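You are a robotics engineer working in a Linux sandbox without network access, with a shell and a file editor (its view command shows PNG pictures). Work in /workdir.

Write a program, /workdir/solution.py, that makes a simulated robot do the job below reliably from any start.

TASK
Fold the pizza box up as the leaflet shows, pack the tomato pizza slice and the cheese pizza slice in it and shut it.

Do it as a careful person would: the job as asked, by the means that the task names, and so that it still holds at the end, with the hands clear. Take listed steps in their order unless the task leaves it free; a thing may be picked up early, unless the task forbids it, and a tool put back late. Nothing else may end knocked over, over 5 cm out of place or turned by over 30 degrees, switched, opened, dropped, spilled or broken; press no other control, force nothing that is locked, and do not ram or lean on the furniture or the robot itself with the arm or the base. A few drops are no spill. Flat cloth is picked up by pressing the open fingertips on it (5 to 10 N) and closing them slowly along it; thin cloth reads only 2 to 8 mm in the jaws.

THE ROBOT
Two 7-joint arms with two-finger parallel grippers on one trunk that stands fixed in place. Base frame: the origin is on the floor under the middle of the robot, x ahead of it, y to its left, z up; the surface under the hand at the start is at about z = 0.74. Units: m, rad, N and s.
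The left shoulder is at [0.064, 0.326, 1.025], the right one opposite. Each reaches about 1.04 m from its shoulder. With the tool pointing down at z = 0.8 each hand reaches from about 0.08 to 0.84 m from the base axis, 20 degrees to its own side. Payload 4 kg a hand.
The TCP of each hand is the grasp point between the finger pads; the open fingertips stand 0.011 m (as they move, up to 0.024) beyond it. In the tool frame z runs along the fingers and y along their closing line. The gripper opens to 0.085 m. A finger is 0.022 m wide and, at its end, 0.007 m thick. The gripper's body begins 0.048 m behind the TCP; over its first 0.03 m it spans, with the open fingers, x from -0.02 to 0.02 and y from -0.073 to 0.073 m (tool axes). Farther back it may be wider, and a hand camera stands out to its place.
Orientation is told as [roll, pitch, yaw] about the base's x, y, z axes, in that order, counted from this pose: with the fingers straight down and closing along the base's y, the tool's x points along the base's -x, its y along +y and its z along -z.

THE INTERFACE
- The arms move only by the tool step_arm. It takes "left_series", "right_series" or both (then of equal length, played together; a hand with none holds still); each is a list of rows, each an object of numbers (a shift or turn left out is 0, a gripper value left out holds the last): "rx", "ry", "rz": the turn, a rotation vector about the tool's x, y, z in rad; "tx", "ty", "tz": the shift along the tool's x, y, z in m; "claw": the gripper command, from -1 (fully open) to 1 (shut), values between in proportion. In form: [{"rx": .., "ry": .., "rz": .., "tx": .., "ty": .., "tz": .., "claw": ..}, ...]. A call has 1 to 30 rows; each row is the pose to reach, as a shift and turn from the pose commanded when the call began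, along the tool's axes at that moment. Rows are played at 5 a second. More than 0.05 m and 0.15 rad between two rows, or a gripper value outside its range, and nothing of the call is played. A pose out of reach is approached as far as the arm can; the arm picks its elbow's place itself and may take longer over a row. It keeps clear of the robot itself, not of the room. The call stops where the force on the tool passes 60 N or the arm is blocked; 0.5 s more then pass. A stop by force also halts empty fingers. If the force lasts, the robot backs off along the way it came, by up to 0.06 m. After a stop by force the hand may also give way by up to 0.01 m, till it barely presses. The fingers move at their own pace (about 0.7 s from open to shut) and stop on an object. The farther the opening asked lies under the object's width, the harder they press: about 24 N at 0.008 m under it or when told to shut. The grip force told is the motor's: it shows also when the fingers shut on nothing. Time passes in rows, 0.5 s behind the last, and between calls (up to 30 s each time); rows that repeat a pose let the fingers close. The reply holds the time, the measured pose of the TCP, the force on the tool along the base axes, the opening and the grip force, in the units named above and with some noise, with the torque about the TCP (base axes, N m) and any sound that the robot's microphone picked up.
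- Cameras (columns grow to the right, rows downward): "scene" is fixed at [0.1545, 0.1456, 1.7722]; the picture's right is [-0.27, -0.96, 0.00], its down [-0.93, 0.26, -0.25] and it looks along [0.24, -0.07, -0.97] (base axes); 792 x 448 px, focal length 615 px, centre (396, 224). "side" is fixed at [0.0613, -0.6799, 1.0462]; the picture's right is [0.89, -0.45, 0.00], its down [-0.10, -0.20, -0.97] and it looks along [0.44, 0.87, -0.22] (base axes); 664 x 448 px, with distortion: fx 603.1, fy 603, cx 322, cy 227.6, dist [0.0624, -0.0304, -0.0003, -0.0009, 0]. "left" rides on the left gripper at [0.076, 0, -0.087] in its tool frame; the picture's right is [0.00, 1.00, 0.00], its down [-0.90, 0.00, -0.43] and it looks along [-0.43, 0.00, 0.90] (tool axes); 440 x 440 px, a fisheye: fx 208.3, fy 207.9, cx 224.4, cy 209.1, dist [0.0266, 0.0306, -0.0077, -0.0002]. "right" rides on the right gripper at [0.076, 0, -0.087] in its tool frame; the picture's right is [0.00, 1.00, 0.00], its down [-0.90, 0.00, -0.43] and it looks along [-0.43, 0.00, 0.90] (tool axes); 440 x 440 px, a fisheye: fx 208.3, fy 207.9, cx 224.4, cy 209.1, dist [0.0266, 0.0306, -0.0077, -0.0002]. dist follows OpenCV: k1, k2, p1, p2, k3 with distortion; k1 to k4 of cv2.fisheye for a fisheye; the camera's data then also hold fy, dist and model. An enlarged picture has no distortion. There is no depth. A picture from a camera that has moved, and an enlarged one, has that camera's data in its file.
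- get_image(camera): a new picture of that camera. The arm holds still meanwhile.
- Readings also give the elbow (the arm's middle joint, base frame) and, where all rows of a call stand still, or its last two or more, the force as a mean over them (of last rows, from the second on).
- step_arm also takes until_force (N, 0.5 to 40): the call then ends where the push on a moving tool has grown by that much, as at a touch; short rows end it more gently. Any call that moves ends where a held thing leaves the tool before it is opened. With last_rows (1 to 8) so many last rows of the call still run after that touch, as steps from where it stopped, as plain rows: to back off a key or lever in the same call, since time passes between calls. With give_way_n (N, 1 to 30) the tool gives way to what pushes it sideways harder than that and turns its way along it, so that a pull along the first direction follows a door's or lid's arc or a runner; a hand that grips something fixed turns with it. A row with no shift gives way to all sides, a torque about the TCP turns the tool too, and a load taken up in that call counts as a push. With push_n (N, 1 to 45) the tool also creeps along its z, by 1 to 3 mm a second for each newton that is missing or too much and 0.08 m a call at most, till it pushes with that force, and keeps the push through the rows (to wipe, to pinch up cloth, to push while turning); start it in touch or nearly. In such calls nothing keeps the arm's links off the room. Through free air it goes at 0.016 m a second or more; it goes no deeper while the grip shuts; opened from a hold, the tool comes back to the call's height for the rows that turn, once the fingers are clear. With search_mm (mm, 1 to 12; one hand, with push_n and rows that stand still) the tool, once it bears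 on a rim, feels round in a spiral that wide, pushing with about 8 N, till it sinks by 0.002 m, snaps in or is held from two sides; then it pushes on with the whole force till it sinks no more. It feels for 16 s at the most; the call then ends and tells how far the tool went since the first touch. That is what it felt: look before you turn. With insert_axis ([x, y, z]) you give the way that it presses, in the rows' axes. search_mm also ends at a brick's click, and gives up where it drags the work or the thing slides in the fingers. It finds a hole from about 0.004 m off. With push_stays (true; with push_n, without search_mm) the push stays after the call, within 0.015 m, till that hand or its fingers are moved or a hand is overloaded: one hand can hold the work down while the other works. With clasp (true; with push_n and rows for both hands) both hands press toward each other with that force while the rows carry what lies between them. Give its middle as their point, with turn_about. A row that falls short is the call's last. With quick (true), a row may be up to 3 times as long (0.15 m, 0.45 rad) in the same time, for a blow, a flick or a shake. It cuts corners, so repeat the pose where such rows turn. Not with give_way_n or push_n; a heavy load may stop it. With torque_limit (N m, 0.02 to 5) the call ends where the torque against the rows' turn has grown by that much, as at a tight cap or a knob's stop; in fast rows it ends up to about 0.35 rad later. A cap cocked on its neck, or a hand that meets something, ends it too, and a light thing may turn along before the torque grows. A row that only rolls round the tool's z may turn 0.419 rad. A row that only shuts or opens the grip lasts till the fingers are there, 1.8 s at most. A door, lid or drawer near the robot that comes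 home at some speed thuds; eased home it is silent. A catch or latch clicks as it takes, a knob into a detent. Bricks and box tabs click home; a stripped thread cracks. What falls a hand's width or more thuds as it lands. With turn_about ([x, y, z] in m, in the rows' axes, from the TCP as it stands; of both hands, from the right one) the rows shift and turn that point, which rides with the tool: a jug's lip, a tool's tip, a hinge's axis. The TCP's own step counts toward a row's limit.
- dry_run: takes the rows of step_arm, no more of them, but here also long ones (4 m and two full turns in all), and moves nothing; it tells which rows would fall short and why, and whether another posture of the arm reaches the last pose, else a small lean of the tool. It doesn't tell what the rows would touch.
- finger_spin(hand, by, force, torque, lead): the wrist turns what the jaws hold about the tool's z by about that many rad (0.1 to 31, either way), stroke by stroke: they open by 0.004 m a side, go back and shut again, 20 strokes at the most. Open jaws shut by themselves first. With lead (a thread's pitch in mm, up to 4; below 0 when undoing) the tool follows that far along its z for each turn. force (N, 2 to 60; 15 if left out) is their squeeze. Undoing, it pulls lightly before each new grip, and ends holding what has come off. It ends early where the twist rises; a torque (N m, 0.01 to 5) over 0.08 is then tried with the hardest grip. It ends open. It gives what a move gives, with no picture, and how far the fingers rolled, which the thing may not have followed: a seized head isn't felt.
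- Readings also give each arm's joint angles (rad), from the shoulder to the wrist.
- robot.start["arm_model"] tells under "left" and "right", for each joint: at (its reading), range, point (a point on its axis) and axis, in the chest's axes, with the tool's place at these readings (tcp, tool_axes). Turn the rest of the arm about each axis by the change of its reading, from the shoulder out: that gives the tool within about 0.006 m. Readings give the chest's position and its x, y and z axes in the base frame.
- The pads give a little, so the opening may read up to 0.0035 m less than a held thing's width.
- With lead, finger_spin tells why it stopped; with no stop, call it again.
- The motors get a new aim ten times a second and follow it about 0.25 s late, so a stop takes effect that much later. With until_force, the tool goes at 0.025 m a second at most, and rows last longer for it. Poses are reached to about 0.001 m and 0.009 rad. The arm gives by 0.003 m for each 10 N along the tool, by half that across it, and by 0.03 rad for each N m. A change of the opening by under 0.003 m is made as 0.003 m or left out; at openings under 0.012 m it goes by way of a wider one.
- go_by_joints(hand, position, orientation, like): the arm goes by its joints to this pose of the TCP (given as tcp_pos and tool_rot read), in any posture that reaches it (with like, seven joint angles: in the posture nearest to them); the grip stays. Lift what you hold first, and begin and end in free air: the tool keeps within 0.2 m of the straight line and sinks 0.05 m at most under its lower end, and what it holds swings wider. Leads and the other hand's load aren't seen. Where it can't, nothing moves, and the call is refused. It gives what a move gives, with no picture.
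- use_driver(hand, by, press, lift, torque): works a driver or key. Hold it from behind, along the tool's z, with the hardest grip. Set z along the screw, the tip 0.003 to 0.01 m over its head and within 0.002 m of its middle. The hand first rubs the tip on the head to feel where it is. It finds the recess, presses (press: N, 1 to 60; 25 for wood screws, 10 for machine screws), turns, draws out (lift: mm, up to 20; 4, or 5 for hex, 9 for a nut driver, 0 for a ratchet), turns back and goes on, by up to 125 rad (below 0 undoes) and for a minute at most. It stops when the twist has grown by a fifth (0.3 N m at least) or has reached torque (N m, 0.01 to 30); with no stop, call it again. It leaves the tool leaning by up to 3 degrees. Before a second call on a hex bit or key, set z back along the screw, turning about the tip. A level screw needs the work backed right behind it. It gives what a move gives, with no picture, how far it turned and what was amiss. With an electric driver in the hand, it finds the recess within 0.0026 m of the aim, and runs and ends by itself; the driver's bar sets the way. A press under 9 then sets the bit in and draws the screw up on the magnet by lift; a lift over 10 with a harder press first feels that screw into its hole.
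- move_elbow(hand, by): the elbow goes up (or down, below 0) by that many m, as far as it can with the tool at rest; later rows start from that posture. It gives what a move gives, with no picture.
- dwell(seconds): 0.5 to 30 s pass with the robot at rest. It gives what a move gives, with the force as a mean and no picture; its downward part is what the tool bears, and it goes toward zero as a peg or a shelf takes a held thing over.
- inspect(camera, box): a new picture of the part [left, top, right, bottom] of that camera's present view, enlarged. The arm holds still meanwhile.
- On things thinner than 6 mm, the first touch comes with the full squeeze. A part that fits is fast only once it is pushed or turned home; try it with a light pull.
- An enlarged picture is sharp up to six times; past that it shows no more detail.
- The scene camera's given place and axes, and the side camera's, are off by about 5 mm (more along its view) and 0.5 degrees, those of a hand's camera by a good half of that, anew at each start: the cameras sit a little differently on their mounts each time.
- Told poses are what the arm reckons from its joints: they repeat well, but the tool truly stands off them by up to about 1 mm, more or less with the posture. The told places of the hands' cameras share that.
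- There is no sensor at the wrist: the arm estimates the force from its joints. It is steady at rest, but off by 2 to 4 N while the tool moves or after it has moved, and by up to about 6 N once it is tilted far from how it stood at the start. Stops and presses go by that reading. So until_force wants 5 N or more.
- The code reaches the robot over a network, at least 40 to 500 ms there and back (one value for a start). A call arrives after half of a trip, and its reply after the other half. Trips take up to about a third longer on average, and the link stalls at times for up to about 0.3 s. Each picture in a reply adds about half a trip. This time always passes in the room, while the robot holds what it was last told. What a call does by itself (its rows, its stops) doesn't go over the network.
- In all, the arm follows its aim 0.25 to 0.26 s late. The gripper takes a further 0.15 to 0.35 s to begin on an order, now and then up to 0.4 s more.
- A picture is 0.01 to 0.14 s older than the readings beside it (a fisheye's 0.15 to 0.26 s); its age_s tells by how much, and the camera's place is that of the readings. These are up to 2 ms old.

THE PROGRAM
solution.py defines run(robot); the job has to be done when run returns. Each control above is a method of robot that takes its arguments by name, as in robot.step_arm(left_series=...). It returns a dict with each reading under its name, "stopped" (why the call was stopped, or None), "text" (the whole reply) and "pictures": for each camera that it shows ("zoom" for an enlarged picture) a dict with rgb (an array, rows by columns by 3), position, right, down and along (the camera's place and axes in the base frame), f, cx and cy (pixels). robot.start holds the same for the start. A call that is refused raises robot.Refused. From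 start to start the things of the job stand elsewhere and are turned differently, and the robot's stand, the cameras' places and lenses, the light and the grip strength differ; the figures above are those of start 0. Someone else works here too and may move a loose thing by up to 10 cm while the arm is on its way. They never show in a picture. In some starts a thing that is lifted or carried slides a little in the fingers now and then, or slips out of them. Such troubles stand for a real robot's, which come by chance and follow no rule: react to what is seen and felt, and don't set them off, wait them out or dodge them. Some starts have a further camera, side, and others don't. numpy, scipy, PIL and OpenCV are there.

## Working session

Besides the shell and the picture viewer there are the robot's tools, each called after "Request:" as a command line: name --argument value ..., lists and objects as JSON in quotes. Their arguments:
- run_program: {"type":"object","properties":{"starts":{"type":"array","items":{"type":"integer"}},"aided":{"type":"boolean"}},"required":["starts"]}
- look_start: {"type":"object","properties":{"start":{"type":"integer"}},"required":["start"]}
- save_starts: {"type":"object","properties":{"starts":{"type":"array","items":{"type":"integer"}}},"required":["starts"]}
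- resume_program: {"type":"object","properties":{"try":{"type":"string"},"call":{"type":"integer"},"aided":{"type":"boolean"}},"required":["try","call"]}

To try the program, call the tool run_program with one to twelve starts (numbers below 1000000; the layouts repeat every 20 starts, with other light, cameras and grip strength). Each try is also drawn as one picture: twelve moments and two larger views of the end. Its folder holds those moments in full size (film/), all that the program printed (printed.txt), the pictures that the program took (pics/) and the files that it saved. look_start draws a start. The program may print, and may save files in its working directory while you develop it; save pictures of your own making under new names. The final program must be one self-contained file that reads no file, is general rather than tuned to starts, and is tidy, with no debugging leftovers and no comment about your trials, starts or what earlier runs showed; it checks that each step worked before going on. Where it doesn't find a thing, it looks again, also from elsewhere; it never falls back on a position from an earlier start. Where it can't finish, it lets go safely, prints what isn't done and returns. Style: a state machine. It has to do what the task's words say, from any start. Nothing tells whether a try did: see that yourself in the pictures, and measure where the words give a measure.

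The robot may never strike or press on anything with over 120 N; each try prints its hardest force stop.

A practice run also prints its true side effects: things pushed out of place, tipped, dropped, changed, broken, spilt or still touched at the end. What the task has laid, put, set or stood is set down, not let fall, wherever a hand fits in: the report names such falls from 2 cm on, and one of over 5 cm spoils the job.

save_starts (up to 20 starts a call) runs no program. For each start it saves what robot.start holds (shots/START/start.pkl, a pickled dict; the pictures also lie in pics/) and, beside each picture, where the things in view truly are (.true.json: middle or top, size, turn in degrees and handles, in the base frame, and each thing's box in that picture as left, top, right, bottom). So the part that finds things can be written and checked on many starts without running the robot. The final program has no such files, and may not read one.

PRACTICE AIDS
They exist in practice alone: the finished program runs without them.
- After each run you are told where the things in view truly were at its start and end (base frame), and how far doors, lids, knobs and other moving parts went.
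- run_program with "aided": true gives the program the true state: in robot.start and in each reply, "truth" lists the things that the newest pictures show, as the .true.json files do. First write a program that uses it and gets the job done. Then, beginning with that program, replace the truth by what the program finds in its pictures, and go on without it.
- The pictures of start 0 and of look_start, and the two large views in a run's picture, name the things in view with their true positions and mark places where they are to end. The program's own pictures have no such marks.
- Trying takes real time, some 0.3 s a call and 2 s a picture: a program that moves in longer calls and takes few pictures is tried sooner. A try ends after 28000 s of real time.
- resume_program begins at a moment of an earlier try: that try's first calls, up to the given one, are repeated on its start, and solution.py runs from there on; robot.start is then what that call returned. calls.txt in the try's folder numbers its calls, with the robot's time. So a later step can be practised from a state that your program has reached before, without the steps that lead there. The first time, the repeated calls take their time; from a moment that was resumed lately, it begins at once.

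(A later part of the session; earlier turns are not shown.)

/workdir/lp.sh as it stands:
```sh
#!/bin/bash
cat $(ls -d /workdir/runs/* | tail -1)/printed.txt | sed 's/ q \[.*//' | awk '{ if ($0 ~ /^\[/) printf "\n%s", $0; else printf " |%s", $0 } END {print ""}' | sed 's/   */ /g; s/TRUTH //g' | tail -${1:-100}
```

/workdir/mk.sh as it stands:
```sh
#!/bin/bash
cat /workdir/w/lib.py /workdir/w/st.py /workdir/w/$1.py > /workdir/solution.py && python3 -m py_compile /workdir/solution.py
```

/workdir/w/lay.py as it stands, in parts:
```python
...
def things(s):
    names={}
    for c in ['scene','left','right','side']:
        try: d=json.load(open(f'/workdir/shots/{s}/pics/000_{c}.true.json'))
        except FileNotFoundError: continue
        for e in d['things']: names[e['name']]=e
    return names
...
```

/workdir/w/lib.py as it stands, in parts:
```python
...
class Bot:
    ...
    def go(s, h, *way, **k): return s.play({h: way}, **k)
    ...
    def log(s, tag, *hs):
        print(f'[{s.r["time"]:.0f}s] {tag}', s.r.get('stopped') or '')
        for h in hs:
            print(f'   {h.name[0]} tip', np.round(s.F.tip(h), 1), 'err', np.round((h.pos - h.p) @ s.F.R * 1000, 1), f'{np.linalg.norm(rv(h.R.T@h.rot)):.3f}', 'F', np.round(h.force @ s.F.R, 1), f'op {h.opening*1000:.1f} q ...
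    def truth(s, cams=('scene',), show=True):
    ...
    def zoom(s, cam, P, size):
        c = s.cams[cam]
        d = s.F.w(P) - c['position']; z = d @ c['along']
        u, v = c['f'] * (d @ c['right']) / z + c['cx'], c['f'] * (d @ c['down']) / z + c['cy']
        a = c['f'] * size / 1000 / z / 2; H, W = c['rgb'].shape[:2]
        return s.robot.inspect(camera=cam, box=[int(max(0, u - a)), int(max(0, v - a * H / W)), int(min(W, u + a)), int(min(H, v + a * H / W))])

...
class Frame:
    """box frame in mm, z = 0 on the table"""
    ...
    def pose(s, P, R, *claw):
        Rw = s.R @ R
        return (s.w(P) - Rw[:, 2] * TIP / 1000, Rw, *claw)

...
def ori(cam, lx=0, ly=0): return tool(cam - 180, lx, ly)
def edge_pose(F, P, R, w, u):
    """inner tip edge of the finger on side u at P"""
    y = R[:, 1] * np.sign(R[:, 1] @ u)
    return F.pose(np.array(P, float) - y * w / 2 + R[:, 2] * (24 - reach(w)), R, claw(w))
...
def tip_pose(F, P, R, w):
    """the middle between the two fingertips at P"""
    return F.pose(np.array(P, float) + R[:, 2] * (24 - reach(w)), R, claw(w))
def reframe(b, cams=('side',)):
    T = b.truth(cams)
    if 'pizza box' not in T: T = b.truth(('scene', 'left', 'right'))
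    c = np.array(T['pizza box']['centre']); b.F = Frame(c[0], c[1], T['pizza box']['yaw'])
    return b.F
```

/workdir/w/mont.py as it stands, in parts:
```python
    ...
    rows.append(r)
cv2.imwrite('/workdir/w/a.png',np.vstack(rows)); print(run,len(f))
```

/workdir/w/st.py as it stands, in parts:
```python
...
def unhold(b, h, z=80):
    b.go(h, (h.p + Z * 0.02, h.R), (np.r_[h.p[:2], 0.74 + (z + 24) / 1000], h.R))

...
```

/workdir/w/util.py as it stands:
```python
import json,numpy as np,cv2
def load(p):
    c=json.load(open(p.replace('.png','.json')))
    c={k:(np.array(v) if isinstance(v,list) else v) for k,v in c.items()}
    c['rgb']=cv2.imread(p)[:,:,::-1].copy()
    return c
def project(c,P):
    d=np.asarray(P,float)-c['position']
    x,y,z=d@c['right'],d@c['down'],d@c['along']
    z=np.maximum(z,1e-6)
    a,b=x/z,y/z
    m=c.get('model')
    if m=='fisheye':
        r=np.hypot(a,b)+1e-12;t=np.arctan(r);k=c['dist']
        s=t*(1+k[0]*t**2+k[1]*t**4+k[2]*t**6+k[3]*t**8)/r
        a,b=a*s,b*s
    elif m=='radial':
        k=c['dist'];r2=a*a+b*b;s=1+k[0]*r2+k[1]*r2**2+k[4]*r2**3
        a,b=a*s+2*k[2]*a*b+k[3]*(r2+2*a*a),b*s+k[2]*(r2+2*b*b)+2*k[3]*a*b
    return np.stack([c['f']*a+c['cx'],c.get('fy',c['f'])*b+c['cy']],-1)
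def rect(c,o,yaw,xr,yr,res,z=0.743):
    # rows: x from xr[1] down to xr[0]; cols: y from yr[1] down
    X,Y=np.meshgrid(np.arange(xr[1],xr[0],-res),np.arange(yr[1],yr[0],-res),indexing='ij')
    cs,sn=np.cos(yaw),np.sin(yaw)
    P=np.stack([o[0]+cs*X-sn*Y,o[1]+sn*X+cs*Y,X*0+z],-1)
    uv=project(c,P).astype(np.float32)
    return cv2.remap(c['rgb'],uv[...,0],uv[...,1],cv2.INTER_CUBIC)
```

```bash
cd /workdir
cat > w/e11.py <<'EOF'
def run(robot):
    b = Bot(robot); L, R = b.L, b.Rr
    F = b.F = Frame(0.413, 0.18, -1)
    L.p, L.R, L.claw = tip_pose(F, [0, 68, 3 - 17], ori(0, 0, 12), 0)
    h = R; Rr = ori(180, -8)
    B = lambda y, z, w=50: edge_pose(F, [-30, y, z], Rr, w, Y)
    T = lambda tag, h=R: (b.log(tag, h), b.truth(('side',)))
    b.go(h, B(-130, 115), B(-180, 115), B(-180, 72), v=.02)
    for y, z, w in ((-135, 78, 50), (-100, 88, 50), (-72, 88, 50), (-57, 76, 50), (-51, 62, 50), (-50, 48, 50), (-54, 38, 40), (-62, 31, 27), (-70, 28, 19)):
        b.go(h, B(y, z, w), v=.004, hold=1); T(f'roll {y} {z}')
    b.go(h, tip_pose(F, [-30, -82, 26], Rr, 14), hold=3); T('near')
    unhold(b, L, 100)
    Rl = ori(0, 15)
    b.go(L, F.pose([55, -40, 100], Rl), F.pose([55, -82, 80], Rl)); b.go(L, F.pose([55, -82, 58], Rl), v=.01); T('over', L)
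    for z in (52, 46, 40, 34, 28):
        b.go(L, F.pose([55, -82, z], Rl), v=.003, hold=1); T(f'press {z}', L); print(b.r['text'][:200].replace('\n', ';'))
    b.zoom('side', [0, -86, 40], 200)
    b.go(h, tip_pose(F, [-30, -83.2, 24], Rr, 0), hold=4); T('shut')
    b.go(h, tip_pose(F, [-30, -83.2, 24], Rr, 30), hold=4); T('open')
    b.go(L, F.pose([55, -82, 100], Rl), v=.01); b.go(h, tip_pose(F, [-30, -83.2, 90], Rr, 30)); T('free')
    b.zoom('side', [0, -86, 40], 200)
EOF
./mk.sh e11
```

```text
(no output)
```

Request:
resume_program --try "024_start1" --call 122 --aided true

```text
start 1: the program ran to its end; ended at 307 s after 45 calls; force stops 0; side effects: none; picture: runs/031_start1/film.png
truly, at the start (base frame, m): pizza box middle [0.409, 0.178, 0.741], turned 0.0 degrees; tomato pizza slice middle [0.425, -0.104, 0.757], turned 1.0 degrees; pizza box inside top [0.409, 0.18, 0.743], turned 0.0 degrees; cheese pizza slice middle [0.513, -0.103, 0.757], turned 1.0 degrees; clear pane middle [0.473, -0.25, 0.794], turned 0.0 degrees; pizza box right side middle [0.515, 0.177, 0.741], turned to 0.0 degrees (shut 90.0, open 0.0); pizza box right back ear middle [0.516, 0.288, 0.741], turned to 0.0 degrees (shut 90.0, open 0.0); pizza box back wall middle [0.41, 0.289, 0.741], turned to -0.0 degrees (shut 90.0, open 0.0); pizza box right front ear middle [0.514, 0.065, 0.741], turned to -0.0 degrees (shut 90.0, open 0.0); pizza board middle [0.469, -0.103, 0.744], turned -89.0 degrees; pizza box front wall middle [0.408, 0.068, 0.741], turned to -0.0 degrees (shut 90.0, open 0.0); yellow sign middle [0.473, -0.31, 0.765], turned 0.0 degrees; pane holder middle [0.473, -0.28, 0.752], turned 0.0 degrees; leaflet middle [0.783,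 0.156, 0.873], turned -104.0 degrees; pizza box wall top middle [0.408, 0.04, 0.741], turned to 0.0 degrees (shut 90.0, open 0.0); pizza box right lid wing middle [0.507, 0.397, 0.741], turned to 0.0 degrees (shut 90.0, open 0.0)
truly, at the end (base frame, m): pizza box middle [0.415, 0.184, 0.741], turned -3.0 degrees; tomato pizza slice middle [0.425, -0.104, 0.757], turned 1.0 degrees; pizza box inside top [0.415, 0.186, 0.743], turned -3.0 degrees; cheese pizza slice middle [0.513, -0.103, 0.757], turned 1.0 degrees; pizza box inner wall middle [0.411, 0.092, 0.79], turned to 76.5 degrees (shut 90.0, open 0.0); pizza box wall top middle [0.409, 0.068, 0.783], turned to 41.4 degrees (shut 90.0, open 0.0); pizza box left front ear middle [0.358, 0.102, 0.766], turned to 87.0 degrees (shut 90.0, open 0.0); pizza box right front ear middle [0.464, 0.097, 0.766], turned to 87.0 degrees (shut 90.0, open 0.0); pizza box front wall middle [0.41, 0.083, 0.761], turned to 52.3 degrees (shut 90.0, open 0.0); pizza box right side middle [0.497, 0.18, 0.766], turned to 89.5 degrees (shut 90.0, open 0.0); pizza box left side middle [0.334, 0.188, 0.766], turned to 89.1 degrees (shut 90.0, open 0.0); pizza box left back ear middle [0.365, 0.271, 0.766], turned to 87.2 degrees (shut 90.0, open 0.0); pizza box right back ear middle [0.474, 0.266, 0.766], turned to 86.6 degrees (shut 90.0, open 0.0); pizza box back wall middle [0.421, 0.294, 0.742], turned to 0.1 degrees (shut 90.0, open 0.0); pizza board middle [0.469, -0.103, 0.744], turned -89.0 degrees; leaflet middle [0.783, 0.156, 0.873], turned -104.0 degrees
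truly, parts that move: pizza box right side turns from 90 (shut) to 0 (open) degrees: 0 at the start, 0 to 89.5 on the way, 89.5 at the end; pizza box right back ear turns from 90 (shut) to 0 (open) degrees: 0 at the start, 0 to 87.1 on the way, 86.6 at the end; pizza box back wall turns from 90 (shut) to 0 (open) degrees: -0 at the start, -2.9 to 0.5 on the way, 0.1 at the end; pizza box right front ear turns from 90 (shut) to 0 (open) degrees: -0 at the start, -0 to 90.1 on the way, 87 at the end; pizza box front wall turns from 90 (shut) to 0 (open) degrees: -0 at the start, -0 to 90.5 on the way, 52.3 at the end; pizza box wall top turns from 90 (shut) to 0 (open) degrees: 0 at the start, 0 to 75.6 on the way, 41.4 at the end; pizza box right lid wing turns from 90 (shut) to 0 (open) degrees: 0 at the start, 0 to 0 on the way, 0 at the end; pizza box inner wall turns from 90 (shut) to 0 (open) degrees: 33.5 at the start, 19 to 133.5 on the way, 76.5 at the end
2.3 -1.4  2. ]
   TRUTH ([0.413, 0.179, 0.743], -1.0, 1) bw=-1 fw=90 iw=129 lbe=88 lfe=90 ls=89 rbe=87 rfe=90 rs=89 wt=35
time: 291.0;left_tcp_pos: [0.4715, 0.0958, 0.8204];left_tool_rot: [0.002, -0.255, 3.121];left_wrist_force: [-3.0, 0.7, 21.5];left_ft_torque: [0.16, 0.05, 0.12];left_opening: 0.0;left_gripper_force: 33
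[292s] press 40 
   l tip [ 53.9 -83.9  57.3] err [-1.3 -1.9 17.3] 0.011 F [-5.1  2.4 32.9] op 0.0 q [-0.1  1.2 -1.2  1.4 -2.3 -1.4  2. ]
   TRUTH ([0.413, 0.179, 0.744], -1.0, 2) bw=-1 fw=90 iw=127 lbe=88 lfe=90 ls=89 rbe=87 rfe=90 rs=89 wt=38
time: 292.4;left_tcp_pos: [0.4714, 0.0951, 0.8205];left_tool_rot: [0.003, -0.251, 3.121];left_wrist_force: [-5.1, 2.5, 32.9];left_ft_torque: [0.2, 0.05, 0.13];left_opening: 0.0;left_gripper_force: 32.
   STOP stopped in row 3 (right hand): the held thing left the tool; the commanded pose is now the measured one
[296s] press 34 
   l tip [ 56.3 -82.6  52.7] err [ 1.  -0.4 18.8] 0.014 F [-4.8  9.7 42.3] op 0.0 q [-0.1  1.2 -1.2  1.4 -2.3 -1.4  2. ]
   TRUTH ([0.415, 0.179, 0.745], -2.0, 3) bw=-2 fw=89 iw=95 lbe=88 lfe=90 ls=89 l=-1 rbe=87 rfe=90 rs=90 wt=75
time: 296.5;left_tcp_pos: [0.4738, 0.0965, 0.816];left_tool_rot: [0.007, -0.25, 3.121];left_wrist_force: [-4.6, 9.8, 42.3];left_ft_torque: [-0.18, 0.04, 0.13];left_opening: 0.0;left_gripper_force: 34.
[298s] press 28 
   l tip [ 56.4 -83.4  52.7] err [ 1.1 -1.2 24.8] 0.017 F [-7.1 11.1 54. ] op 0.0 q [-0.1  1.2 -1.2  1.4 -2.3 -1.4  2. ]
   TRUTH ([0.416, 0.179, 0.746], -2.0, 3) bw=-2 fw=89 iw=95 lbe=88 lfe=90 ls=89 l=-1 rbe=87 rfe=90 rs=90 wt=76
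time: 297.9;left_tcp_pos: [0.4738, 0.0957, 0.816];left_tool_rot: [0.009, -0.248, 3.119];left_wrist_force: [-6.9, 11.2, 54.0];left_ft_torque: [-0.19, 0.05, 0.12];left_opening: 0.0;left_gripper_force: 3
[300s] shut 
   r tip [-29.7 -82.8  24.8] err [0.2 0.2 0.9] 0.018 F [ 3.1 -2.8  2.2] op 14.4 q [ 0.7  0.9 -0.5  1.6 -2.4 -0.8 -1.6]
   TRUTH ([0.416, 0.179, 0.743], -2.0, 1) bw=-1 fw=89 iw=95 lbe=88 lfe=90 ls=89 l=-1 rbe=87 rfe=90 rs=90 wt=75
[302s] open 
   r tip [-30.4 -83.   23.4] err [-0.4  0.3 -0.3] 0.007 F [1.9 0.6 1.3] op 30.0 q [ 0.7  0.9 -0.5  1.6 -2.4 -0.8 -1.6]
   TRUTH ([0.417, 0.177, 0.756], -2.0, 10) bw=-3 fw=89 iw=95 lbe=88 lfe=90 ls=89 l=-1 rbe=87 rfe=90 rs=90 wt=76
[306s] free 
   r tip [-31.  -82.3  88.7] err [-1.  1. -1.] 0.007 F [ 1.2  0.8 -0.2] op 30.0 q [ 0.6  0.8 -0.6  1.5 -2.5 -1.  -1.5]
   TRUTH ([0.415, 0.184, 0.741], -3.0, 0) fw=52 iw=76 lbe=87 lfe=87 ls=89 rbe=87 rfe=87 rs=90 wt=41
```

```bash
cd /workdir && ./lp.sh | sed 's/lbe=[0-9]* //g; s/rbe=[0-9]* //g' | cut -c1-260
```

```text
[266s] roll -135 78 | r tip [ -30.4 -160.5 73.1] err [-0.7 -0.5 -1.8] 0.005 F [1.5 0.5 0.5] op 50.4 | ([0.413, 0.18, 0.741], -1.0, 0) fw=59 iw=21 lfe=87 ls=87 rfe=87 rs=89 wt=2
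[269s] roll -100 88 | r tip [ -30.5 -126.1 83.4] err [-0.8 -1.1 -1.5] 0.006 F [ 0.9 -0.8 0.1] op 50.4 | ([0.413, 0.18, 0.741], -1.0, 0) fw=78 iw=23 lfe=88 ls=87 rfe=89 rs=89 wt=4
[271s] roll -72 88 | r tip [-30. -98.2 83.4] err [-0.3 -1.2 -1.5] 0.005 F [ 2.6 -1.3 1.3] op 50.0 | ([0.413, 0.18, 0.741], -1.0, 0) fw=90 iw=28 lfe=90 ls=87 rfe=90 rs=89 wt=7
[273s] roll -57 76 | r tip [-29.9 -82.4 72.9] err [-0.2 -0.5 0. ] 0.007 F [ 1.9 -1.2 4.2] op 50.8 | ([0.413, 0.18, 0.741], -1.0, 0) fw=90 iw=41 lfe=90 ls=87 rfe=90 rs=89 wt=14
[275s] roll -51 62 | r tip [-29.8 -76. 59. ] err [-0.1 -0.1 0.1] 0.007 F [1.1 0. 4.5] op 50.8 | ([0.413, 0.18, 0.741], -1.0, 0) fw=90 iw=66 lfe=90 ls=87 rfe=90 rs=89 wt=15
[277s] roll -50 48 | r tip [-29.8 -75.1 45.1] err [-0.1 -0.2 0.2] 0.007 F [1.5 0.7 4.6] op 51.2 | ([0.413, 0.18, 0.741], -1.0, 0) fw=90 iw=91 lfe=90 ls=87 rfe=90 rs=89 wt=14
[278s] roll -54 38 | r tip [-30.3 -73.3 36.4] err [-0.5 0.6 -0.1] 0.006 F [1.7 0.6 4.8] op 40.8 | ([0.413, 0.18, 0.741], -1.0, 0) fw=90 iw=112 lfe=90 ls=87 rfe=90 rs=89 wt=12
[280s] roll -62 31 | r tip [-30. -74.8 31.1] err [-0.1 0.6 0.3] 0.003 F [0.7 2.2 4.2] op 27.6 | ([0.413, 0.18, 0.741], -1.0, 0) fw=89 iw=129 lfe=90 ls=87 rfe=90 rs=89 wt=9
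[282s] roll -70 28 | r tip [-30.4 -77.9 29.7] err [-0.4 1.5 1.4] 0.006 F [0.9 2.7 6.8] op 20.4 | ([0.413, 0.18, 0.741], -1.0, 0) fw=90 iw=134 lfe=90 ls=88 rfe=90 rs=89 wt=16
[284s] near | r tip [-30.3 -79.3 29.2] err [-0.3 2.7 2.9] 0.008 F [1.4 4.9 8.4] op 17.6 | ([0.413, 0.18, 0.741], -1.0, 0) fw=90 iw=133 lfe=90 ls=88 rfe=90 rs=89 wt=24
[288s] over | l tip [ 53.8 -82. 58.5] err [-1.3 -0.1 0.5] 0.002 F [ 1.2 -1. 1.3] op 0.0 | ([0.413, 0.179, 0.742], -1.0, 0) fw=90 iw=130 lfe=90 ls=89 rfe=90 rs=89 wt=32
[290s] press 52 | l tip [ 53.8 -82.9 57.4] err [-1.4 -0.9 5.4] 0.006 F [-1.4 0.2 11.9] op 0.0 | ([0.413, 0.179, 0.742], -1.0, 1) bw=-1 fw=90 iw=129 lfe=90 ls=89 rfe=90 rs=89 wt=33 |time: 289.6;left_tcp_pos: [0.4714, 0.0961, 0.8206];left_tool_rot: [0.0, -0.256,
[291s] press 46 | l tip [ 53.9 -83.2 57.2] err [-1.3 -1.2 11.2] 0.008 F [-3. 0.6 21.5] op 0.0 | ([0.413, 0.179, 0.743], -1.0, 1) bw=-1 fw=90 iw=129 lfe=90 ls=89 rfe=90 rs=89 wt=35 |time: 291.0;left_tcp_pos: [0.4715, 0.0958, 0.8204];left_tool_rot: [0.002, -0.25
[292s] press 40 | l tip [ 53.9 -83.9 57.3] err [-1.3 -1.9 17.3] 0.011 F [-5.1 2.4 32.9] op 0.0 | ([0.413, 0.179, 0.744], -1.0, 2) bw=-1 fw=90 iw=127 lfe=90 ls=89 rfe=90 rs=89 wt=38 |time: 292.4;left_tcp_pos: [0.4714, 0.0951, 0.8205];left_tool_rot: [0.003, -0.2
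[296s] press 34 | l tip [ 56.3 -82.6 52.7] err [ 1. -0.4 18.8] 0.014 F [-4.8 9.7 42.3] op 0.0 | ([0.415, 0.179, 0.745], -2.0, 3) bw=-2 fw=89 iw=95 lfe=90 ls=89 l=-1 rfe=90 rs=90 wt=75 |time: 296.5;left_tcp_pos: [0.4738, 0.0965, 0.816];left_tool_rot: [0.007, -0
[298s] press 28 | l tip [ 56.4 -83.4 52.7] err [ 1.1 -1.2 24.8] 0.017 F [-7.1 11.1 54. ] op 0.0 | ([0.416, 0.179, 0.746], -2.0, 3) bw=-2 fw=89 iw=95 lfe=90 ls=89 l=-1 rfe=90 rs=90 wt=76 |time: 297.9;left_tcp_pos: [0.4738, 0.0957, 0.816];left_tool_rot: [0.009, 
[300s] shut | r tip [-29.7 -82.8 24.8] err [0.2 0.2 0.9] 0.018 F [ 3.1 -2.8 2.2] op 14.4 | ([0.416, 0.179, 0.743], -2.0, 1) bw=-1 fw=89 iw=95 lfe=90 ls=89 l=-1 rfe=90 rs=90 wt=75
[302s] open | r tip [-30.4 -83. 23.4] err [-0.4 0.3 -0.3] 0.007 F [1.9 0.6 1.3] op 30.0 | ([0.417, 0.177, 0.756], -2.0, 10) bw=-3 fw=89 iw=95 lfe=90 ls=89 l=-1 rfe=90 rs=90 wt=76
[306s] free | r tip [-31. -82.3 88.7] err [-1. 1. -1.] 0.007 F [ 1.2 0.8 -0.2] op 30.0 | ([0.415, 0.184, 0.741], -3.0, 0) fw=52 iw=76 lfe=87 ls=89 rfe=87 rs=90 wt=41
```

```bash
cd /workdir && sed -n 120,150p runs/031_start1/calls.txt | tr '\n' ';'
cat > w/e12.py <<'EOF'
def run(robot):
    b = Bot(robot); L, R = b.L, b.Rr
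    F = b.F = Frame(0.413, 0.18, -1)
    L.p, L.R, L.claw = tip_pose(F, [0, 68, 3 - 17], ori(0, 0, 12), 0)
    h = R; Rr = ori(180, -8)
    B = lambda y, z, w=50: edge_pose(F, [-30, y, z], Rr, w, Y)
    T = lambda tag, h=R: (b.log(tag, h), b.truth(('side',)))
    b.go(h, B(-130, 115), B(-180, 115), B(-180, 72), v=.02)
    b.go(h, *[B(*x) for x in ((-135, 78, 50), (-100, 88, 50), (-72, 88, 50), (-57, 76, 50), (-51, 62, 50), (-50, 48, 50), (-52, 36, 42))], v=.006); T('rolled')
    for y, z, w in ((-56, 24, 33), (-62, 15, 26), (-70, 13, 18)):
        b.go(h, B(y, z, w), v=.004, hold=1); T(f'roll {y} {z}')
    b.go(h, tip_pose(F, [-30, -83.2, 13], Rr, 0), hold=4); T('shut')
    b.zoom('side', [0, -86, 40], 200)
    b.go(h, tip_pose(F, [-30, -81.7, 13], Rr, 12.5), hold=4); T('loose')
    unhold(b, L, 100)
    Rl = ori(0, 15)
    b.go(L, F.pose([55, -40, 100], Rl), F.pose([55, -81, 80], Rl)); b.go(L, F.pose([55, -81, 56], Rl), v=.01); T('over', L)
    for y, z in ((-79, 48), (-77, 42), (-76, 36)):
        b.go(L, F.pose([55, y, z], Rl), v=.003, hold=1); T(f'press {z}', L)
    b.go(h, tip_pose(F, [-30, -83.2, 13], Rr, 0), hold=4); T('shut'); print(b.r['text'][:100], b.r['text'][-200:])
    b.go(L, F.pose([55, -76, 28], Rl), v=.003, hold=1); T(f'press', L); print(b.r['text'][:100], b.r['text'][-200:])
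    b.zoom('side', [0, -86, 40], 200)
    b.go(L, F.pose([55, -80, 100], Rl), v=.01);  T('off')
    b.go(h, tip_pose(F, [-30, -83.2, 14], Rr, 30), hold=4); T('open')
    b.go(h, tip_pose(F, [-30, -83.2, 90], Rr, 30)); T('free')
    b.zoom('side', [0, -86, 40], 200)
EOF
./mk.sh e12
```

```text
120 255.3 s get_image;121 259.2 s step_arm;122 259.3 s get_image;123 262.6 s step_arm;124 265.8 s step_arm;125 265.9 s get_image;126 268.8 s step_arm;127 268.9 s get_image;128 271.2 s step_arm;129 271.3 s get_image;130 273.2 s step_arm;131 273.3 s get_image;132 275.0 s step_arm;133 275.1 s get_image;134 276.8 s step_arm;135 276.9 s get_image;136 278.4 s step_arm;137 278.5 s get_image;138 279.8 s step_arm;139 279.9 s get_image;140 282.0 s step_arm;141 282.1 s get_image;142 283.6 s step_arm;143 283.7 s get_image;144 285.2 s step_arm;145 287.0 s step_arm;146 288.2 s step_arm;147 288.3 s get_image;148 289.6 s step_arm;149 289.7 s get_image;150 291.0 s step_arm;
```

Request:
resume_program --try "024_start1" --call 122 --aided true

```text
start 1: the program ran to its end; ended at 300 s after 37 calls; force stops 0; side effects: none; picture: runs/032_start1/film.png
truly, at the start (base frame, m): pizza box middle [0.409, 0.178, 0.741], turned 0.0 degrees; tomato pizza slice middle [0.425, -0.104, 0.757], turned 1.0 degrees; pizza box inside top [0.409, 0.18, 0.743], turned 0.0 degrees; cheese pizza slice middle [0.513, -0.103, 0.757], turned 1.0 degrees; clear pane middle [0.473, -0.25, 0.794], turned 0.0 degrees; pizza box right side middle [0.515, 0.177, 0.741], turned to 0.0 degrees (shut 90.0, open 0.0); pizza box right back ear middle [0.516, 0.288, 0.741], turned to 0.0 degrees (shut 90.0, open 0.0); pizza box back wall middle [0.41, 0.289, 0.741], turned to -0.0 degrees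 (shut 90.0, open 0.0); pizza box right front ear middle [0.514, 0.065, 0.741], turned to -0.0 degrees (shut 90.0, open 0.0); pizza board middle [0.469, -0.103, 0.744], turned -89.0 degrees; pizza box front wall middle [0.408, 0.068, 0.741], turned to -0.0 degrees (shut 90.0, open 0.0); yellow sign middle [0.473, -0.31, 0.765], turned 0.0 degrees; pane holder middle [0.473, -0.28, 0.752], turned 0.0 degrees; leaflet middle [0.783, 0.156, 0.873], turned -104.0 degrees; pizza box wall top middle [0.408, 0.04, 0.741], turned to 0.0 degrees (shut 90.0, open 0.0); pizza box right lid wing middle [0.507, 0.397, 0.741], turned to 0.0 degrees (shut 90.0, open 0.0)
truly, at the end (base frame, m): pizza box middle [0.415, 0.179, 0.741], turned -1.0 degrees; tomato pizza slice middle [0.425, -0.104, 0.757], turned 1.0 degrees; pizza box inside top [0.415, 0.181, 0.743], turned -1.0 degrees; cheese pizza slice middle [0.513, -0.103, 0.757], turned 1.0 degrees; pizza box wall top middle [0.413, 0.096, 0.791], turned to 70.0 degrees (shut 90.0, open 0.0); pizza box left front ear middle [0.361, 0.097, 0.766], turned to 89.6 degrees (shut 90.0, open 0.0); pizza box inner wall middle [0.413, 0.099, 0.768], turned to 108.7 degrees (shut 90.0, open 0.0); pizza box front wall middle [0.413, 0.092, 0.766], turned to 89.8 degrees (shut 90.0, open 0.0); pizza box right front ear middle [0.466, 0.095, 0.766], turned to 89.6 degrees (shut 90.0, open 0.0); pizza box right side middle [0.496, 0.178, 0.766], turned to 89.5 degrees (shut 90.0, open 0.0); pizza box left side middle [0.333, 0.181, 0.766], turned to 89.2 degrees (shut 90.0, open 0.0); pizza box left back ear middle [0.361, 0.264, 0.766], turned to 87.6 degrees (shut 90.0, open 0.0); pizza box right back ear middle [0.471, 0.263, 0.766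], turned to 87.0 degrees (shut 90.0, open 0.0); pizza box back wall middle [0.417, 0.29, 0.741], turned to 0.0 degrees (shut 90.0, open 0.0); pizza board middle [0.469, -0.103, 0.744], turned -89.0 degrees; leaflet middle [0.783, 0.156, 0.873], turned -104.0 degrees
truly, parts that move: pizza box right side turns from 90 (shut) to 0 (open) degrees: 0 at the start, 0 to 89.5 on the way, 89.5 at the end; pizza box right back ear turns from 90 (shut) to 0 (open) degrees: 0 at the start, 0 to 87.1 on the way, 87 at the end; pizza box back wall turns from 90 (shut) to 0 (open) degrees: -0 at the start, -0.9 to 0.5 on the way, 0 at the end; pizza box right front ear turns from 90 (shut) to 0 (open) degrees: -0 at the start, -0 to 90 on the way, 89.6 at the end; pizza box front wall turns from 90 (shut) to 0 (open) degrees: -0 at the start, -0 to 90.6 on the way, 89.8 at the end; pizza box wall top turns from 90 (shut) to 0 (open) degrees: 0 at the start, 0 to 75 on the way, 70 at the end; pizza box right lid wing turns from 90 (shut) to 0 (open) degrees: 0 at the start, 0 to 0 on the way, 0 at the end; pizza box inner wall turns from 90 (shut) to 0 (open) degrees: 33.5 at the start, 19 to 134.6 on the way, 108.7 at the end
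0
[286s] press 48 
   l tip [ 54.3 -81.4  56.2] err [-0.8 -2.4  8.2] 0.004 F [-3.3  2.  16.7] op 0.0 q [-0.1  1.2 -1.2  1.4 -2.3 -1.4  2. ]
   TRUTH ([0.413, 0.179, 0.742], -1.0, 0) fw=90 iw=118 lbe=88 lfe=90 ls=89 rbe=87 rfe=90 rs=90 wt=56
[287s] press 42 
   l tip [ 54.5 -80.5  55.1] err [-0.6 -3.5 13.1] 0.008 F [-4.   0.1 25.3] op 0.0 q [-0.1  1.2 -1.2  1.4 -2.3 -1.4  2. ]
   TRUTH ([0.414, 0.179, 0.742], -1.0, 0) fw=90 iw=104 lbe=88 lfe=90 ls=89 rbe=87 rfe=90 rs=90 wt=70
[289s] press 36 
   l tip [ 54.7 -80.8  54.9] err [-0.5 -4.7 18.9] 0.011 F [-6.2  1.2 37. ] op 0.0 q [-0.1  1.2 -1.2  1.4 -2.3 -1.4  2. ]
   TRUTH ([0.414, 0.179, 0.742], -1.0, 0) fw=89 iw=104 lbe=88 lfe=90 ls=89 rbe=87 rfe=90 rs=90 wt=71
[291s] shut 
   r tip [-30.7 -84.   11.5] err [-0.7 -0.7 -1.3] 0.004 F [-0.2 -1.2  3. ] op 9.2 q [ 0.7  0.9 -0.5  1.6 -2.4 -0.8 -1.6]
   TRUTH ([0.415, 0.179, 0.742], -1.0, 0) fw=90 iw=108 lbe=88 lfe=90 ls=89 rbe=87 rfe=90 rs=90 wt=72
time: 291.3
left_tcp_pos: [0.4734, 0.1002, 0.8165]
left_tool_rot: [0.004, -0.253, 3.121]
left_wrist_ , -0.1299, 1.2961]
right joints allow a turn about the tool's z of: [1.92, -4.887]
chest position: [-0.0006, -0.0, 1.0249]
chest axes: [[1.0, 0.0, 0.0007], [0.0, 1.0, 0.0001], [-0.0007, -0.0001, 1.0]]
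[293s] press 
   l tip [ 55.9 -79.   52.7] err [ 0.7 -2.8 24.8] 0.015 F [-8.4  5.1 48.7] op 0.0 q [-0.1  1.2 -1.2  1.4 -2.3 -1.4  2. ]
   TRUTH ([0.415, 0.179, 0.742], -1.0, 1) bw=-1 fw=90 iw=106 lbe=88 lfe=90 ls=89 rbe=87 rfe=90 rs=90 wt=74
time: 292.9
left_tcp_pos: [0.4735, 0.1001, 0.816]
left_tool_rot: [0.007, -0.25, 3.117]
left_wrist_fo , -0.1311, 1.2958]
left joints allow a turn about the tool's z of: [1.222, -5.585]
chest position: [-0.0008, -0.0, 1.0249]
chest axes: [[1.0, 0.0, 0.0009], [0.0, 1.0, 0.0001], [-0.0009, -0.0001, 1.0]]
[295s] off 
   r tip [-30.6 -83.9  11.2] err [-0.7 -0.6 -1.6] 0.005 F [0.8 0.  3.2] op 9.2 q [ 0.7  0.9 -0.5  1.6 -2.4 -0.8 -1.6]
   TRUTH ([0.415, 0.179, 0.742], -1.0, 0) fw=90 iw=105 lbe=88 lfe=90 ls=89 rbe=87 rfe=90 rs=90 wt=75
[299s] open 
   r tip [-31.7 -83.7  11.8] err [-1.6 -0.4 -1.9] 0.006 F [ 2.8 -0.3  0.2] op 30.0 q [ 0.7  0.9 -0.5  1.6 -2.4 -0.8 -1.6]
   TRUTH ([0.415, 0.179, 0.741], -1.0, 0) fw=90 iw=109 lbe=88 lfe=90 ls=89 rbe=87 rfe=90 rs=90 wt=70
[300s] free 
   r tip [-31.1 -84.1  88.6] err [-1.  -0.8 -1.1] 0.006 F [0.4 0.5 1.2] op 30.0 q [ 0.6  0.8 -0.6  1.6 -2.5 -1.  -1.5]
   TRUTH ([0.415, 0.179, 0.741], -1.0, 0) fw=90 iw=109 lbe=88 lfe=90 ls=89 rbe=87 rfe=90 rs=90 wt=70
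```

```bash
cd /workdir && ./lp.sh | sed 's/lbe=[0-9]* //g; s/rbe=[0-9]* //g' | cut -c1-260 | head -12
```

```text
[271s] rolled | r tip [-30.4 -72.6 34.5] err [-0.7 0.4 0.3] 0.003 F [1. 0.8 4. ] op 42.8 | ([0.413, 0.18, 0.741], -1.0, 0) fw=89 iw=114 lfe=90 ls=87 rfe=90 rs=89 wt=11
[272s] roll -56 24 | r tip [-30.1 -73.1 22.3] err [-0.2 -0.7 -1. ] 0.004 F [2.1 2.4 1.5] op 33.6 | ([0.413, 0.18, 0.741], -1.0, 0) fw=89 iw=131 lfe=90 ls=88 rfe=90 rs=89 wt=10
[274s] roll -62 15 | r tip [-30.7 -74.5 17. ] err [-0.7 0.3 2.1] 0.007 F [0.6 1.5 6.5] op 26.4 | ([0.413, 0.18, 0.741], -1.0, 0) fw=90 iw=134 lfe=90 ls=88 rfe=90 rs=89 wt=16
[276s] roll -70 13 | r tip [-31. -80.1 13.4] err [-0.9 -1. 0.1] 0.006 F [1.8 0.8 5.4] op 15.6 | ([0.413, 0.18, 0.741], -1.0, 0) fw=91 iw=128 lfe=90 ls=89 rfe=90 rs=89 wt=41
[278s] shut | r tip [-31.2 -83.6 10.6] err [-1.1 -0.3 -2.2] 0.007 F [0.5 4.1 1.9] op 9.2 | ([0.413, 0.18, 0.741], -1.0, 0) fw=91 iw=122 lfe=90 ls=89 l=-1 rfe=90 rs=90 wt=57
[280s] loose | r tip [-31.1 -82. 11.7] err [-1. -0.4 -1.6] 0.007 F [0.5 2.9 1. ] op 13.2 | ([0.413, 0.18, 0.741], -1.0, 0) fw=90 iw=122 lfe=90 ls=89 l=-1 rfe=90 rs=90 wt=51
[284s] over | l tip [ 54.2 -81.5 57.1] err [-0.8 -0.6 1.1] 0.002 F [-1.1 2.3 2.7] op 0.0 | ([0.413, 0.179, 0.742], -1.0, 0) fw=90 iw=122 lfe=90 ls=89 rfe=90 rs=90 wt=50
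[286s] press 48 | l tip [ 54.3 -81.4 56.2] err [-0.8 -2.4 8.2] 0.004 F [-3.3 2. 16.7] op 0.0 | ([0.413, 0.179, 0.742], -1.0, 0) fw=90 iw=118 lfe=90 ls=89 rfe=90 rs=90 wt=56
[287s] press 42 | l tip [ 54.5 -80.5 55.1] err [-0.6 -3.5 13.1] 0.008 F [-4. 0.1 25.3] op 0.0 | ([0.414, 0.179, 0.742], -1.0, 0) fw=90 iw=104 lfe=90 ls=89 rfe=90 rs=90 wt=70
[289s] press 36 | l tip [ 54.7 -80.8 54.9] err [-0.5 -4.7 18.9] 0.011 F [-6.2 1.2 37. ] op 0.0 | ([0.414, 0.179, 0.742], -1.0, 0) fw=89 iw=104 lfe=90 ls=89 rfe=90 rs=90 wt=71
[291s] shut | r tip [-30.7 -84. 11.5] err [-0.7 -0.7 -1.3] 0.004 F [-0.2 -1.2 3. ] op 9.2 | ([0.415, 0.179, 0.742], -1.0, 0) fw=90 iw=108 lfe=90 ls=89 rfe=90 rs=90 wt=72 |time: 291.3 |left_tcp_pos: [0.4734, 0.1002, 0.8165] |left_tool_rot: [0.004, -0.253, 3.121
```

```bash
cd /workdir && tail -3 runs/032_start1/calls.txt
cat > w/e13.py <<'EOF'
def run(robot):
    b = Bot(robot); L, R = b.L, b.Rr
    F = reframe(b)
    T = lambda tag, h=R: (b.log(tag, h), b.truth(('side',)))
    b.go(R, F.pose([-120, -150, 120], ori(180)))
    Rl = ori(0)
    b.go(L, F.pose([0, -82, 80], Rl)); b.go(L, F.pose([0, -82, 56], Rl), v=.01); T('over', L)
    for y, z in ((-81, 48), (-80, 43), (-80, 38), (-80, 33), (-80, 28)):
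        b.go(L, F.pose([0, y, z], Rl), v=.003, hold=1); T(f'press {z}', L); print([l for l in b.r['text'].split('\n') if not l.startswith(('left', 'right', 'chest', 'time'))])
    b.go(L, F.pose([0, -82, 100], Rl), v=.01);  T('off')
    b.zoom('side', [0, -86, 40], 200)
EOF
./mk.sh e13
```

```text
157 299.9 s step_arm
158 300.1 s get_image
159 300.3 s inspect
```

Request:
resume_program --try "032_start1" --call 158 --aided true

```text
start 1: the program ran to its end; ended at 314 s after 18 calls; force stops 0; side effects: none; picture: runs/033_start1/film.png
truly, at the start (base frame, m): pizza box middle [0.409, 0.178, 0.741], turned 0.0 degrees; tomato pizza slice middle [0.425, -0.104, 0.757], turned 1.0 degrees; pizza box inside top [0.409, 0.18, 0.743], turned 0.0 degrees; cheese pizza slice middle [0.513, -0.103, 0.757], turned 1.0 degrees; clear pane middle [0.473, -0.25, 0.794], turned 0.0 degrees; pizza box right side middle [0.515, 0.177, 0.741], turned to 0.0 degrees (shut 90.0, open 0.0); pizza box right back ear middle [0.516, 0.288, 0.741], turned to 0.0 degrees (shut 90.0, open 0.0); pizza box back wall middle [0.41, 0.289, 0.741], turned to -0.0 degrees (shut 90.0, open 0.0); pizza box right front ear middle [0.514, 0.065, 0.741], turned to -0.0 degrees (shut 90.0, open 0.0); pizza board middle [0.469, -0.103, 0.744], turned -89.0 degrees; pizza box front wall middle [0.408, 0.068, 0.741], turned to -0.0 degrees (shut 90.0, open 0.0); yellow sign middle [0.473, -0.31, 0.765], turned 0.0 degrees; pane holder middle [0.473, -0.28, 0.752], turned 0.0 degrees; leaflet middle [0.783, 0.156, 0.873], turned -104.0 degrees; pizza box wall top middle [0.408, 0.04, 0.741], turned to 0.0 degrees (shut 90.0, open 0.0); pizza box right lid wing middle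 [0.507, 0.397, 0.741], turned to 0.0 degrees (shut 90.0, open 0.0)
truly, at the end (base frame, m): pizza box middle [0.415, 0.179, 0.742], turned -1.0 degrees; tomato pizza slice middle [0.425, -0.104, 0.757], turned 1.0 degrees; pizza box inside top [0.415, 0.181, 0.743], turned -1.0 degrees; cheese pizza slice middle [0.513, -0.103, 0.757], turned 1.0 degrees; pizza box wall top middle [0.413, 0.096, 0.789], turned to 93.1 degrees (shut 90.0, open 0.0); pizza box front wall middle [0.413, 0.092, 0.766], turned to 89.4 degrees (shut 90.0, open 0.0); pizza box inner wall middle [0.413, 0.099, 0.765], turned to 86.1 degrees (shut 90.0, open 0.0); pizza box right front ear middle [0.466, 0.095, 0.766], turned to 89.6 degrees (shut 90.0, open 0.0); pizza box left front ear middle [0.361, 0.097, 0.766], turned to 89.6 degrees (shut 90.0, open 0.0); pizza box right side middle [0.496, 0.177, 0.766], turned to 89.7 degrees (shut 90.0, open 0.0); pizza box left side middle [0.333, 0.181, 0.766], turned to 89.7 degrees (shut 90.0, open 0.0); pizza box right back ear middle [0.471, 0.263, 0.766], turned to 87.0 degrees (shut 90.0, open 0.0); pizza box left back ear middle [0.362, 0.264, 0.766], turned to 87.6 degrees (shut 90.0, open 0.0); pizza box back wall middle [0.417, 0.29, 0.742], turned to -0.1 degrees (shut 90.0, open 0.0); pizza board middle [0.469, -0.103, 0.744], turned -89.0 degrees; pizza box lid middle [0.419, 0.395, 0.741], turned to 0.1 degrees (shut 90.0, open 0.0)
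truly, parts that move: pizza box right side turns from 90 (shut) to 0 (open) degrees: 0 at the start, 0 to 89.7 on the way, 89.7 at the end; pizza box right back ear turns from 90 (shut) to 0 (open) degrees: 0 at the start, 0 to 87.1 on the way, 87 at the end; pizza box back wall turns from 90 (shut) to 0 (open) degrees: -0 at the start, -1.6 to 0.5 on the way, -0.1 at the end; pizza box right front ear turns from 90 (shut) to 0 (open) degrees: -0 at the start, -0 to 90 on the way, 89.6 at the end; pizza box front wall turns from 90 (shut) to 0 (open) degrees: -0 at the start, -0 to 90.6 on the way, 89.4 at the end; pizza box wall top turns from 90 (shut) to 0 (open) degrees: 0 at the start, 0 to 94 on the way, 93.1 at the end; pizza box right lid wing turns from 90 (shut) to 0 (open) degrees: 0 at the start, 0 to 0 on the way, 0 at the end; pizza box inner wall turns from 90 (shut) to 0 (open) degrees: 33.5 at the start, 19 to 134.6 on the way, 86.1 at the end
   TRUTH ([0.415, 0.179, 0.741], -1.0, 0) fw=90 iw=109 lbe=88 lfe=90 ls=89 rbe=87 rfe=90 rs=90 wt=70
[304s] over 
   l tip [  0.  -81.6  56. ] err [ 0.   0.5 -0. ] 0.004 F [-0.3  0.4  0.7] op 0.0 q [-0.1  1.  -1.2  1.9 -2.1 -1.1  1.6]
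   TRUTH ([0.415, 0.179, 0.741], -1.0, 0) fw=90 iw=109 lbe=88 lfe=90 ls=89 rbe=87 rfe=90 rs=90 wt=70
[306s] press 48 
   l tip [  0.4 -82.2  52.5] err [ 0.3 -1.1  4.5] 0.006 F [-0.5  1.2  9.8] op 0.0 q [-0.1  1.  -1.2  1.9 -2.1 -1.1  1.6]
   TRUTH ([0.415, 0.179, 0.741], -1.0, 0) fw=90 iw=107 lbe=88 lfe=90 ls=89 rbe=87 rfe=90 rs=90 wt=71
[]
   EXTRA {'heard': 'click, click'}
[307s] press 43 
   l tip [  0.4 -82.   51.4] err [ 0.3 -1.8  8.4] 0.008 F [-1.6  3.  19.8] op 0.0 q [-0.1  1.  -1.2  1.9 -2.1 -1.1  1.6]
   TRUTH ([0.415, 0.179, 0.741], -1.0, 0) fw=90 iw=98 lbe=88 lfe=90 ls=89 rbe=87 rfe=90 rs=90 wt=81
['heard: click, click']
[308s] press 38 
   l tip [  0.5 -82.2  50.9] err [ 0.3 -2.  12.9] 0.009 F [-3.4  4.4 27.4] op 0.0 q [-0.1  1.  -1.2  1.9 -2.1 -1.1  1.6]
   TRUTH ([0.415, 0.179, 0.742], -1.0, 0) bw=-1 fw=90 iw=94 lbe=88 lfe=90 ls=89 rbe=87 rfe=90 rs=90 wt=86
[]
[310s] press 33 
   l tip [  0.6 -83.1  50. ] err [ 0.4 -2.9 17. ] 0.011 F [-4.7  4.6 36.4] op 0.0 q [-0.1  1.  -1.2  1.9 -2.1 -1.1  1.6]
   TRUTH ([0.415, 0.179, 0.743], -1.0, 1) bw=-2 fw=90 iw=89 lbe=88 lfe=90 ls=89 l=-1 rbe=87 rfe=90 rs=90 wt=91
[]
[311s] press 28 
   l tip [  0.7 -84.8  49.8] err [ 0.6 -4.5 21.8] 0.014 F [-6.2  3.3 46.4] op 0.0 q [-0.1  1.  -1.2  1.9 -2.1 -1.1  1.6]
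   TRUTH ([0.415, 0.179, 0.746], -1.0, 3) bw=-2 fw=90 iw=87 lbe=88 lfe=90 ls=90 l=-1 rbe=87 rfe=90 rs=90 wt=94
[]
[314s] off 
   r tip [-120.1 -149.7  119.2] err [-0.2  0.3 -0.8] 0.006 F [1.6 1.5 0.3] op 30.0 q [ 0.5  0.6 -0.7  1.8 -2.6 -0.9 -1.5]
   TRUTH ([0.415, 0.179, 0.742], -1.0, 0) fw=89 iw=86 lbe=88 lfe=90 ls=90 rbe=87 rfe=90 rs=90 wt=93
```

```bash
cd /workdir
tail -2 runs/033_start1/calls.txt; ls -la pics runs/002_start0/pics | head -40
```

```text
175 313.7 s get_image
176 313.9 s inspect
pics:
total 8
drwxr-xr-x 2 agent agent 4096 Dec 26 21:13 .
drwxr-xr-x 8 agent agent 4096 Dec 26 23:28 ..

runs/002_start0/pics:
total 6520
drwxr-xr-x 2 agent agent   4096 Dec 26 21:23 .
drwxr-xr-x 4 agent agent   4096 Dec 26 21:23 ..
-rw-r--r-- 1 agent agent    267 Jan  1  1970 000_left.json
-rw-r--r-- 1 agent agent 305682 Jan  1  1970 000_left.png
-rw-r--r-- 1 agent agent    269 Jan  1  1970 000_right.json
-rw-r--r-- 1 agent agent 250343 Jan  1  1970 000_right.png
-rw-r--r-- 1 agent agent    199 Jan  1  1970 000_scene.json
-rw-r--r-- 1 agent agent 593308 Jan  1  1970 000_scene.png
-rw-r--r-- 1 agent agent    277 Jan  1  1970 000_side.json
-rw-r--r-- 1 agent agent 430193 Jan  1  1970 000_side.png
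-rw-r--r-- 1 agent agent    200 Jan  1  1970 002_zoom.json
-rw-r--r-- 1 agent agent 565362 Jan  1  1970 002_zoom.png
-rw-r--r-- 1 agent agent    200 Jan  1  1970 003_zoom.json
-rw-r--r-- 1 agent agent 544685 Jan  1  1970 003_zoom.png
-rw-r--r-- 1 agent agent    201 Jan  1  1970 004_zoom.json
-rw-r--r-- 1 agent agent 539983 Jan  1  1970 004_zoom.png
-rw-r--r-- 1 agent agent    200 Jan  1  1970 005_zoom.json
-rw-r--r-- 1 agent agent 537601 Jan  1  1970 005_zoom.png
-rw-r--r-- 1 agent agent    200 Jan  1  1970 006_zoom.json
-rw-r--r-- 1 agent agent 523395 Jan  1  1970 006_zoom.png
-rw-r--r-- 1 agent agent    200 Jan  1  1970 007_zoom.json
-rw-r--r-- 1 agent agent 497055 Jan  1  1970 007_zoom.png
-rw-r--r-- 1 agent agent    200 Jan  1  1970 009_zoom.json
-rw-r--r-- 1 agent agent 463600 Jan  1  1970 009_zoom.png
-rw-r--r-- 1 agent agent    201 Jan  1  1970 010_zoom.json
-rw-r--r-- 1 agent agent 467638 Jan  1  1970 010_zoom.png
-rw-r--r-- 1 agent agent    197 Jan  1  1970 011_zoom.json
-rw-r--r-- 1 agent agent 446389 Jan  1  1970 011_zoom.png
-rw-r--r-- 1 agent agent    197 Jan  1  1970 012_zoom.json
-rw-r--r-- 1 agent agent 417622 Jan  1  1970 012_zoom.png
```

View /workdir/runs/002_start0/pics/002_zoom.png

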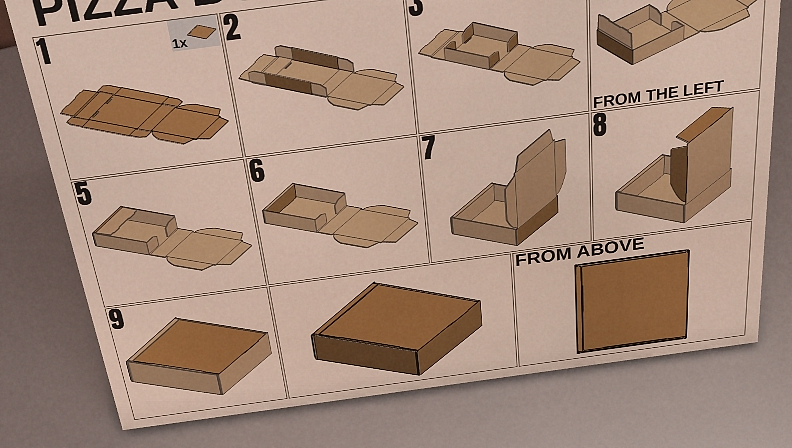

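```bash
cd /workdir && python3 w/lay.py | cut -c1-230
```

```text
0 0.419 0.177 -13.7 nb [0.32 0.32] nw [0.35 0.43] board [   7 -339] -6 maxY -246.0 leaf ([272, -96], -84) {}
1 0.409 0.178   0.0 nb [0.28 0.29] nw [0.28 0.41] board [  60 -281] -89 maxY -205.0 leaf ([374, -22], -104) {}
2 0.502 0.111 -19.2 nb [0.42 0.26] nw [0.45 0.37] board [  49 -312] -63 maxY -206.0 leaf None {}
3 0.425 0.212  29.0 nb [0.26 0.25] nw [0.2  0.35] board [-200 -233] 65 maxY -129.0 leaf None {}
4 0.462 0.139  27.0 nb [0.3  0.18] nw [0.24 0.28] board [-131 -264] -45 maxY -151.0 leaf ([292, -97], -122) {}
5 0.351 0.188   0.5 nb [0.22 0.3 ] nw [0.22 0.42] board [ 212 -277] -80 maxY -188.0 leaf ([388, 98], -96) {}
6 0.330 0.156  -1.1 nb [0.2  0.27] nw [0.2  0.39] board [ 209 -271] 89 maxY -195.0 leaf ([411, 71], -95) {}
7 0.386 0.113  19.0 nb [0.23 0.18] nw [0.19 0.29] board [  10 -338] -85 maxY -256.0 leaf None {}
8 0.469 0.232   5.1 nb [0.33 0.34] nw [0.32 0.45] board [ -94 -323] 64 maxY -218.0 leaf None {}
9 0.411 0.184  -1.0 nb [0.29 0.3 ] nw [0.29 0.42] board [  70 -340] 68 maxY -239.0 leaf ([304, -140], -87) {}
10 0.438 0.165  -4.0 nb [0.32 0.29] nw [0.32 0.4 ] board [  -3 -323] -87 maxY -244.0 leaf None {}
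11 0.353 0.119  11.0 nb [0.21 0.21] nw [0.18 0.32] board [ 117 -283] 7 maxY -189.0 leaf ([382, 77], -82) {}
12 0.457 0.142  26.0 nb [0.29 0.19] nw [0.24 0.29] board [-121 -280] 51 maxY -168.0 leaf ([326, -77], -120) {}
13 0.428 0.220  26.7 nb [0.26 0.27] nw [0.21 0.37] board [ -30 -283] -89 maxY -206.0 leaf None {}
14 0.450 0.116  -5.6 nb [0.33 0.24] nw [0.34 0.36] board [  54 -311] 75 maxY -216.0 leaf None {}
15 0.502 0.209  23.1 nb [0.34 0.26] nw [0.29 0.37] board [-140 -290] 61 maxY -183.0 leaf None {}
16 0.444 0.233 -10.6 nb [0.34 0.37] nw [0.36 0.48] board [  32 -333] -87 maxY -254.0 leaf None {}
17 0.329 0.156 -10.0 nb [0.22 0.29] nw [0.24 0.41] board [ 172 -298] -85 maxY -216.0 leaf ([344, 182], -61) {}
18 0.385 0.191  -5.2 nb [0.27 0.32] nw [0.28 0.43] board [ 168 -280] -9 maxY -185.0 leaf None {}
19 0.346 0.168 -15.0 nb [0.25 0.31] nw [0.28 0.42] board [ 152 -283] -65 maxY -179.0 leaf None {}
```

```bash
cd /workdir && cat > w/m1.py <<'EOF'
import sys; sys.path.insert(0,'/workdir/w')
from util import *; from lay import *
ims=[]
for s in range(20):
    x,y,yaw=pose(things(s)); c=load(f'/workdir/shots/{s}/pics/000_scene.png')
    im=rect(c,[x,y],np.radians(yaw),(-.22,.26),(-.42,.48),.0022)[:,:,::-1].copy()
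    cv2.putText(im,str(s),(3,16),0,.6,(0,255,0),2); ims.append(im)
cv2.imwrite('/workdir/w/a.png',np.vstack([np.hstack(ims[i:i+4]) for i in range(0,20,4)]))
EOF
python3 w/m1.py
```

```text
(no output)
```

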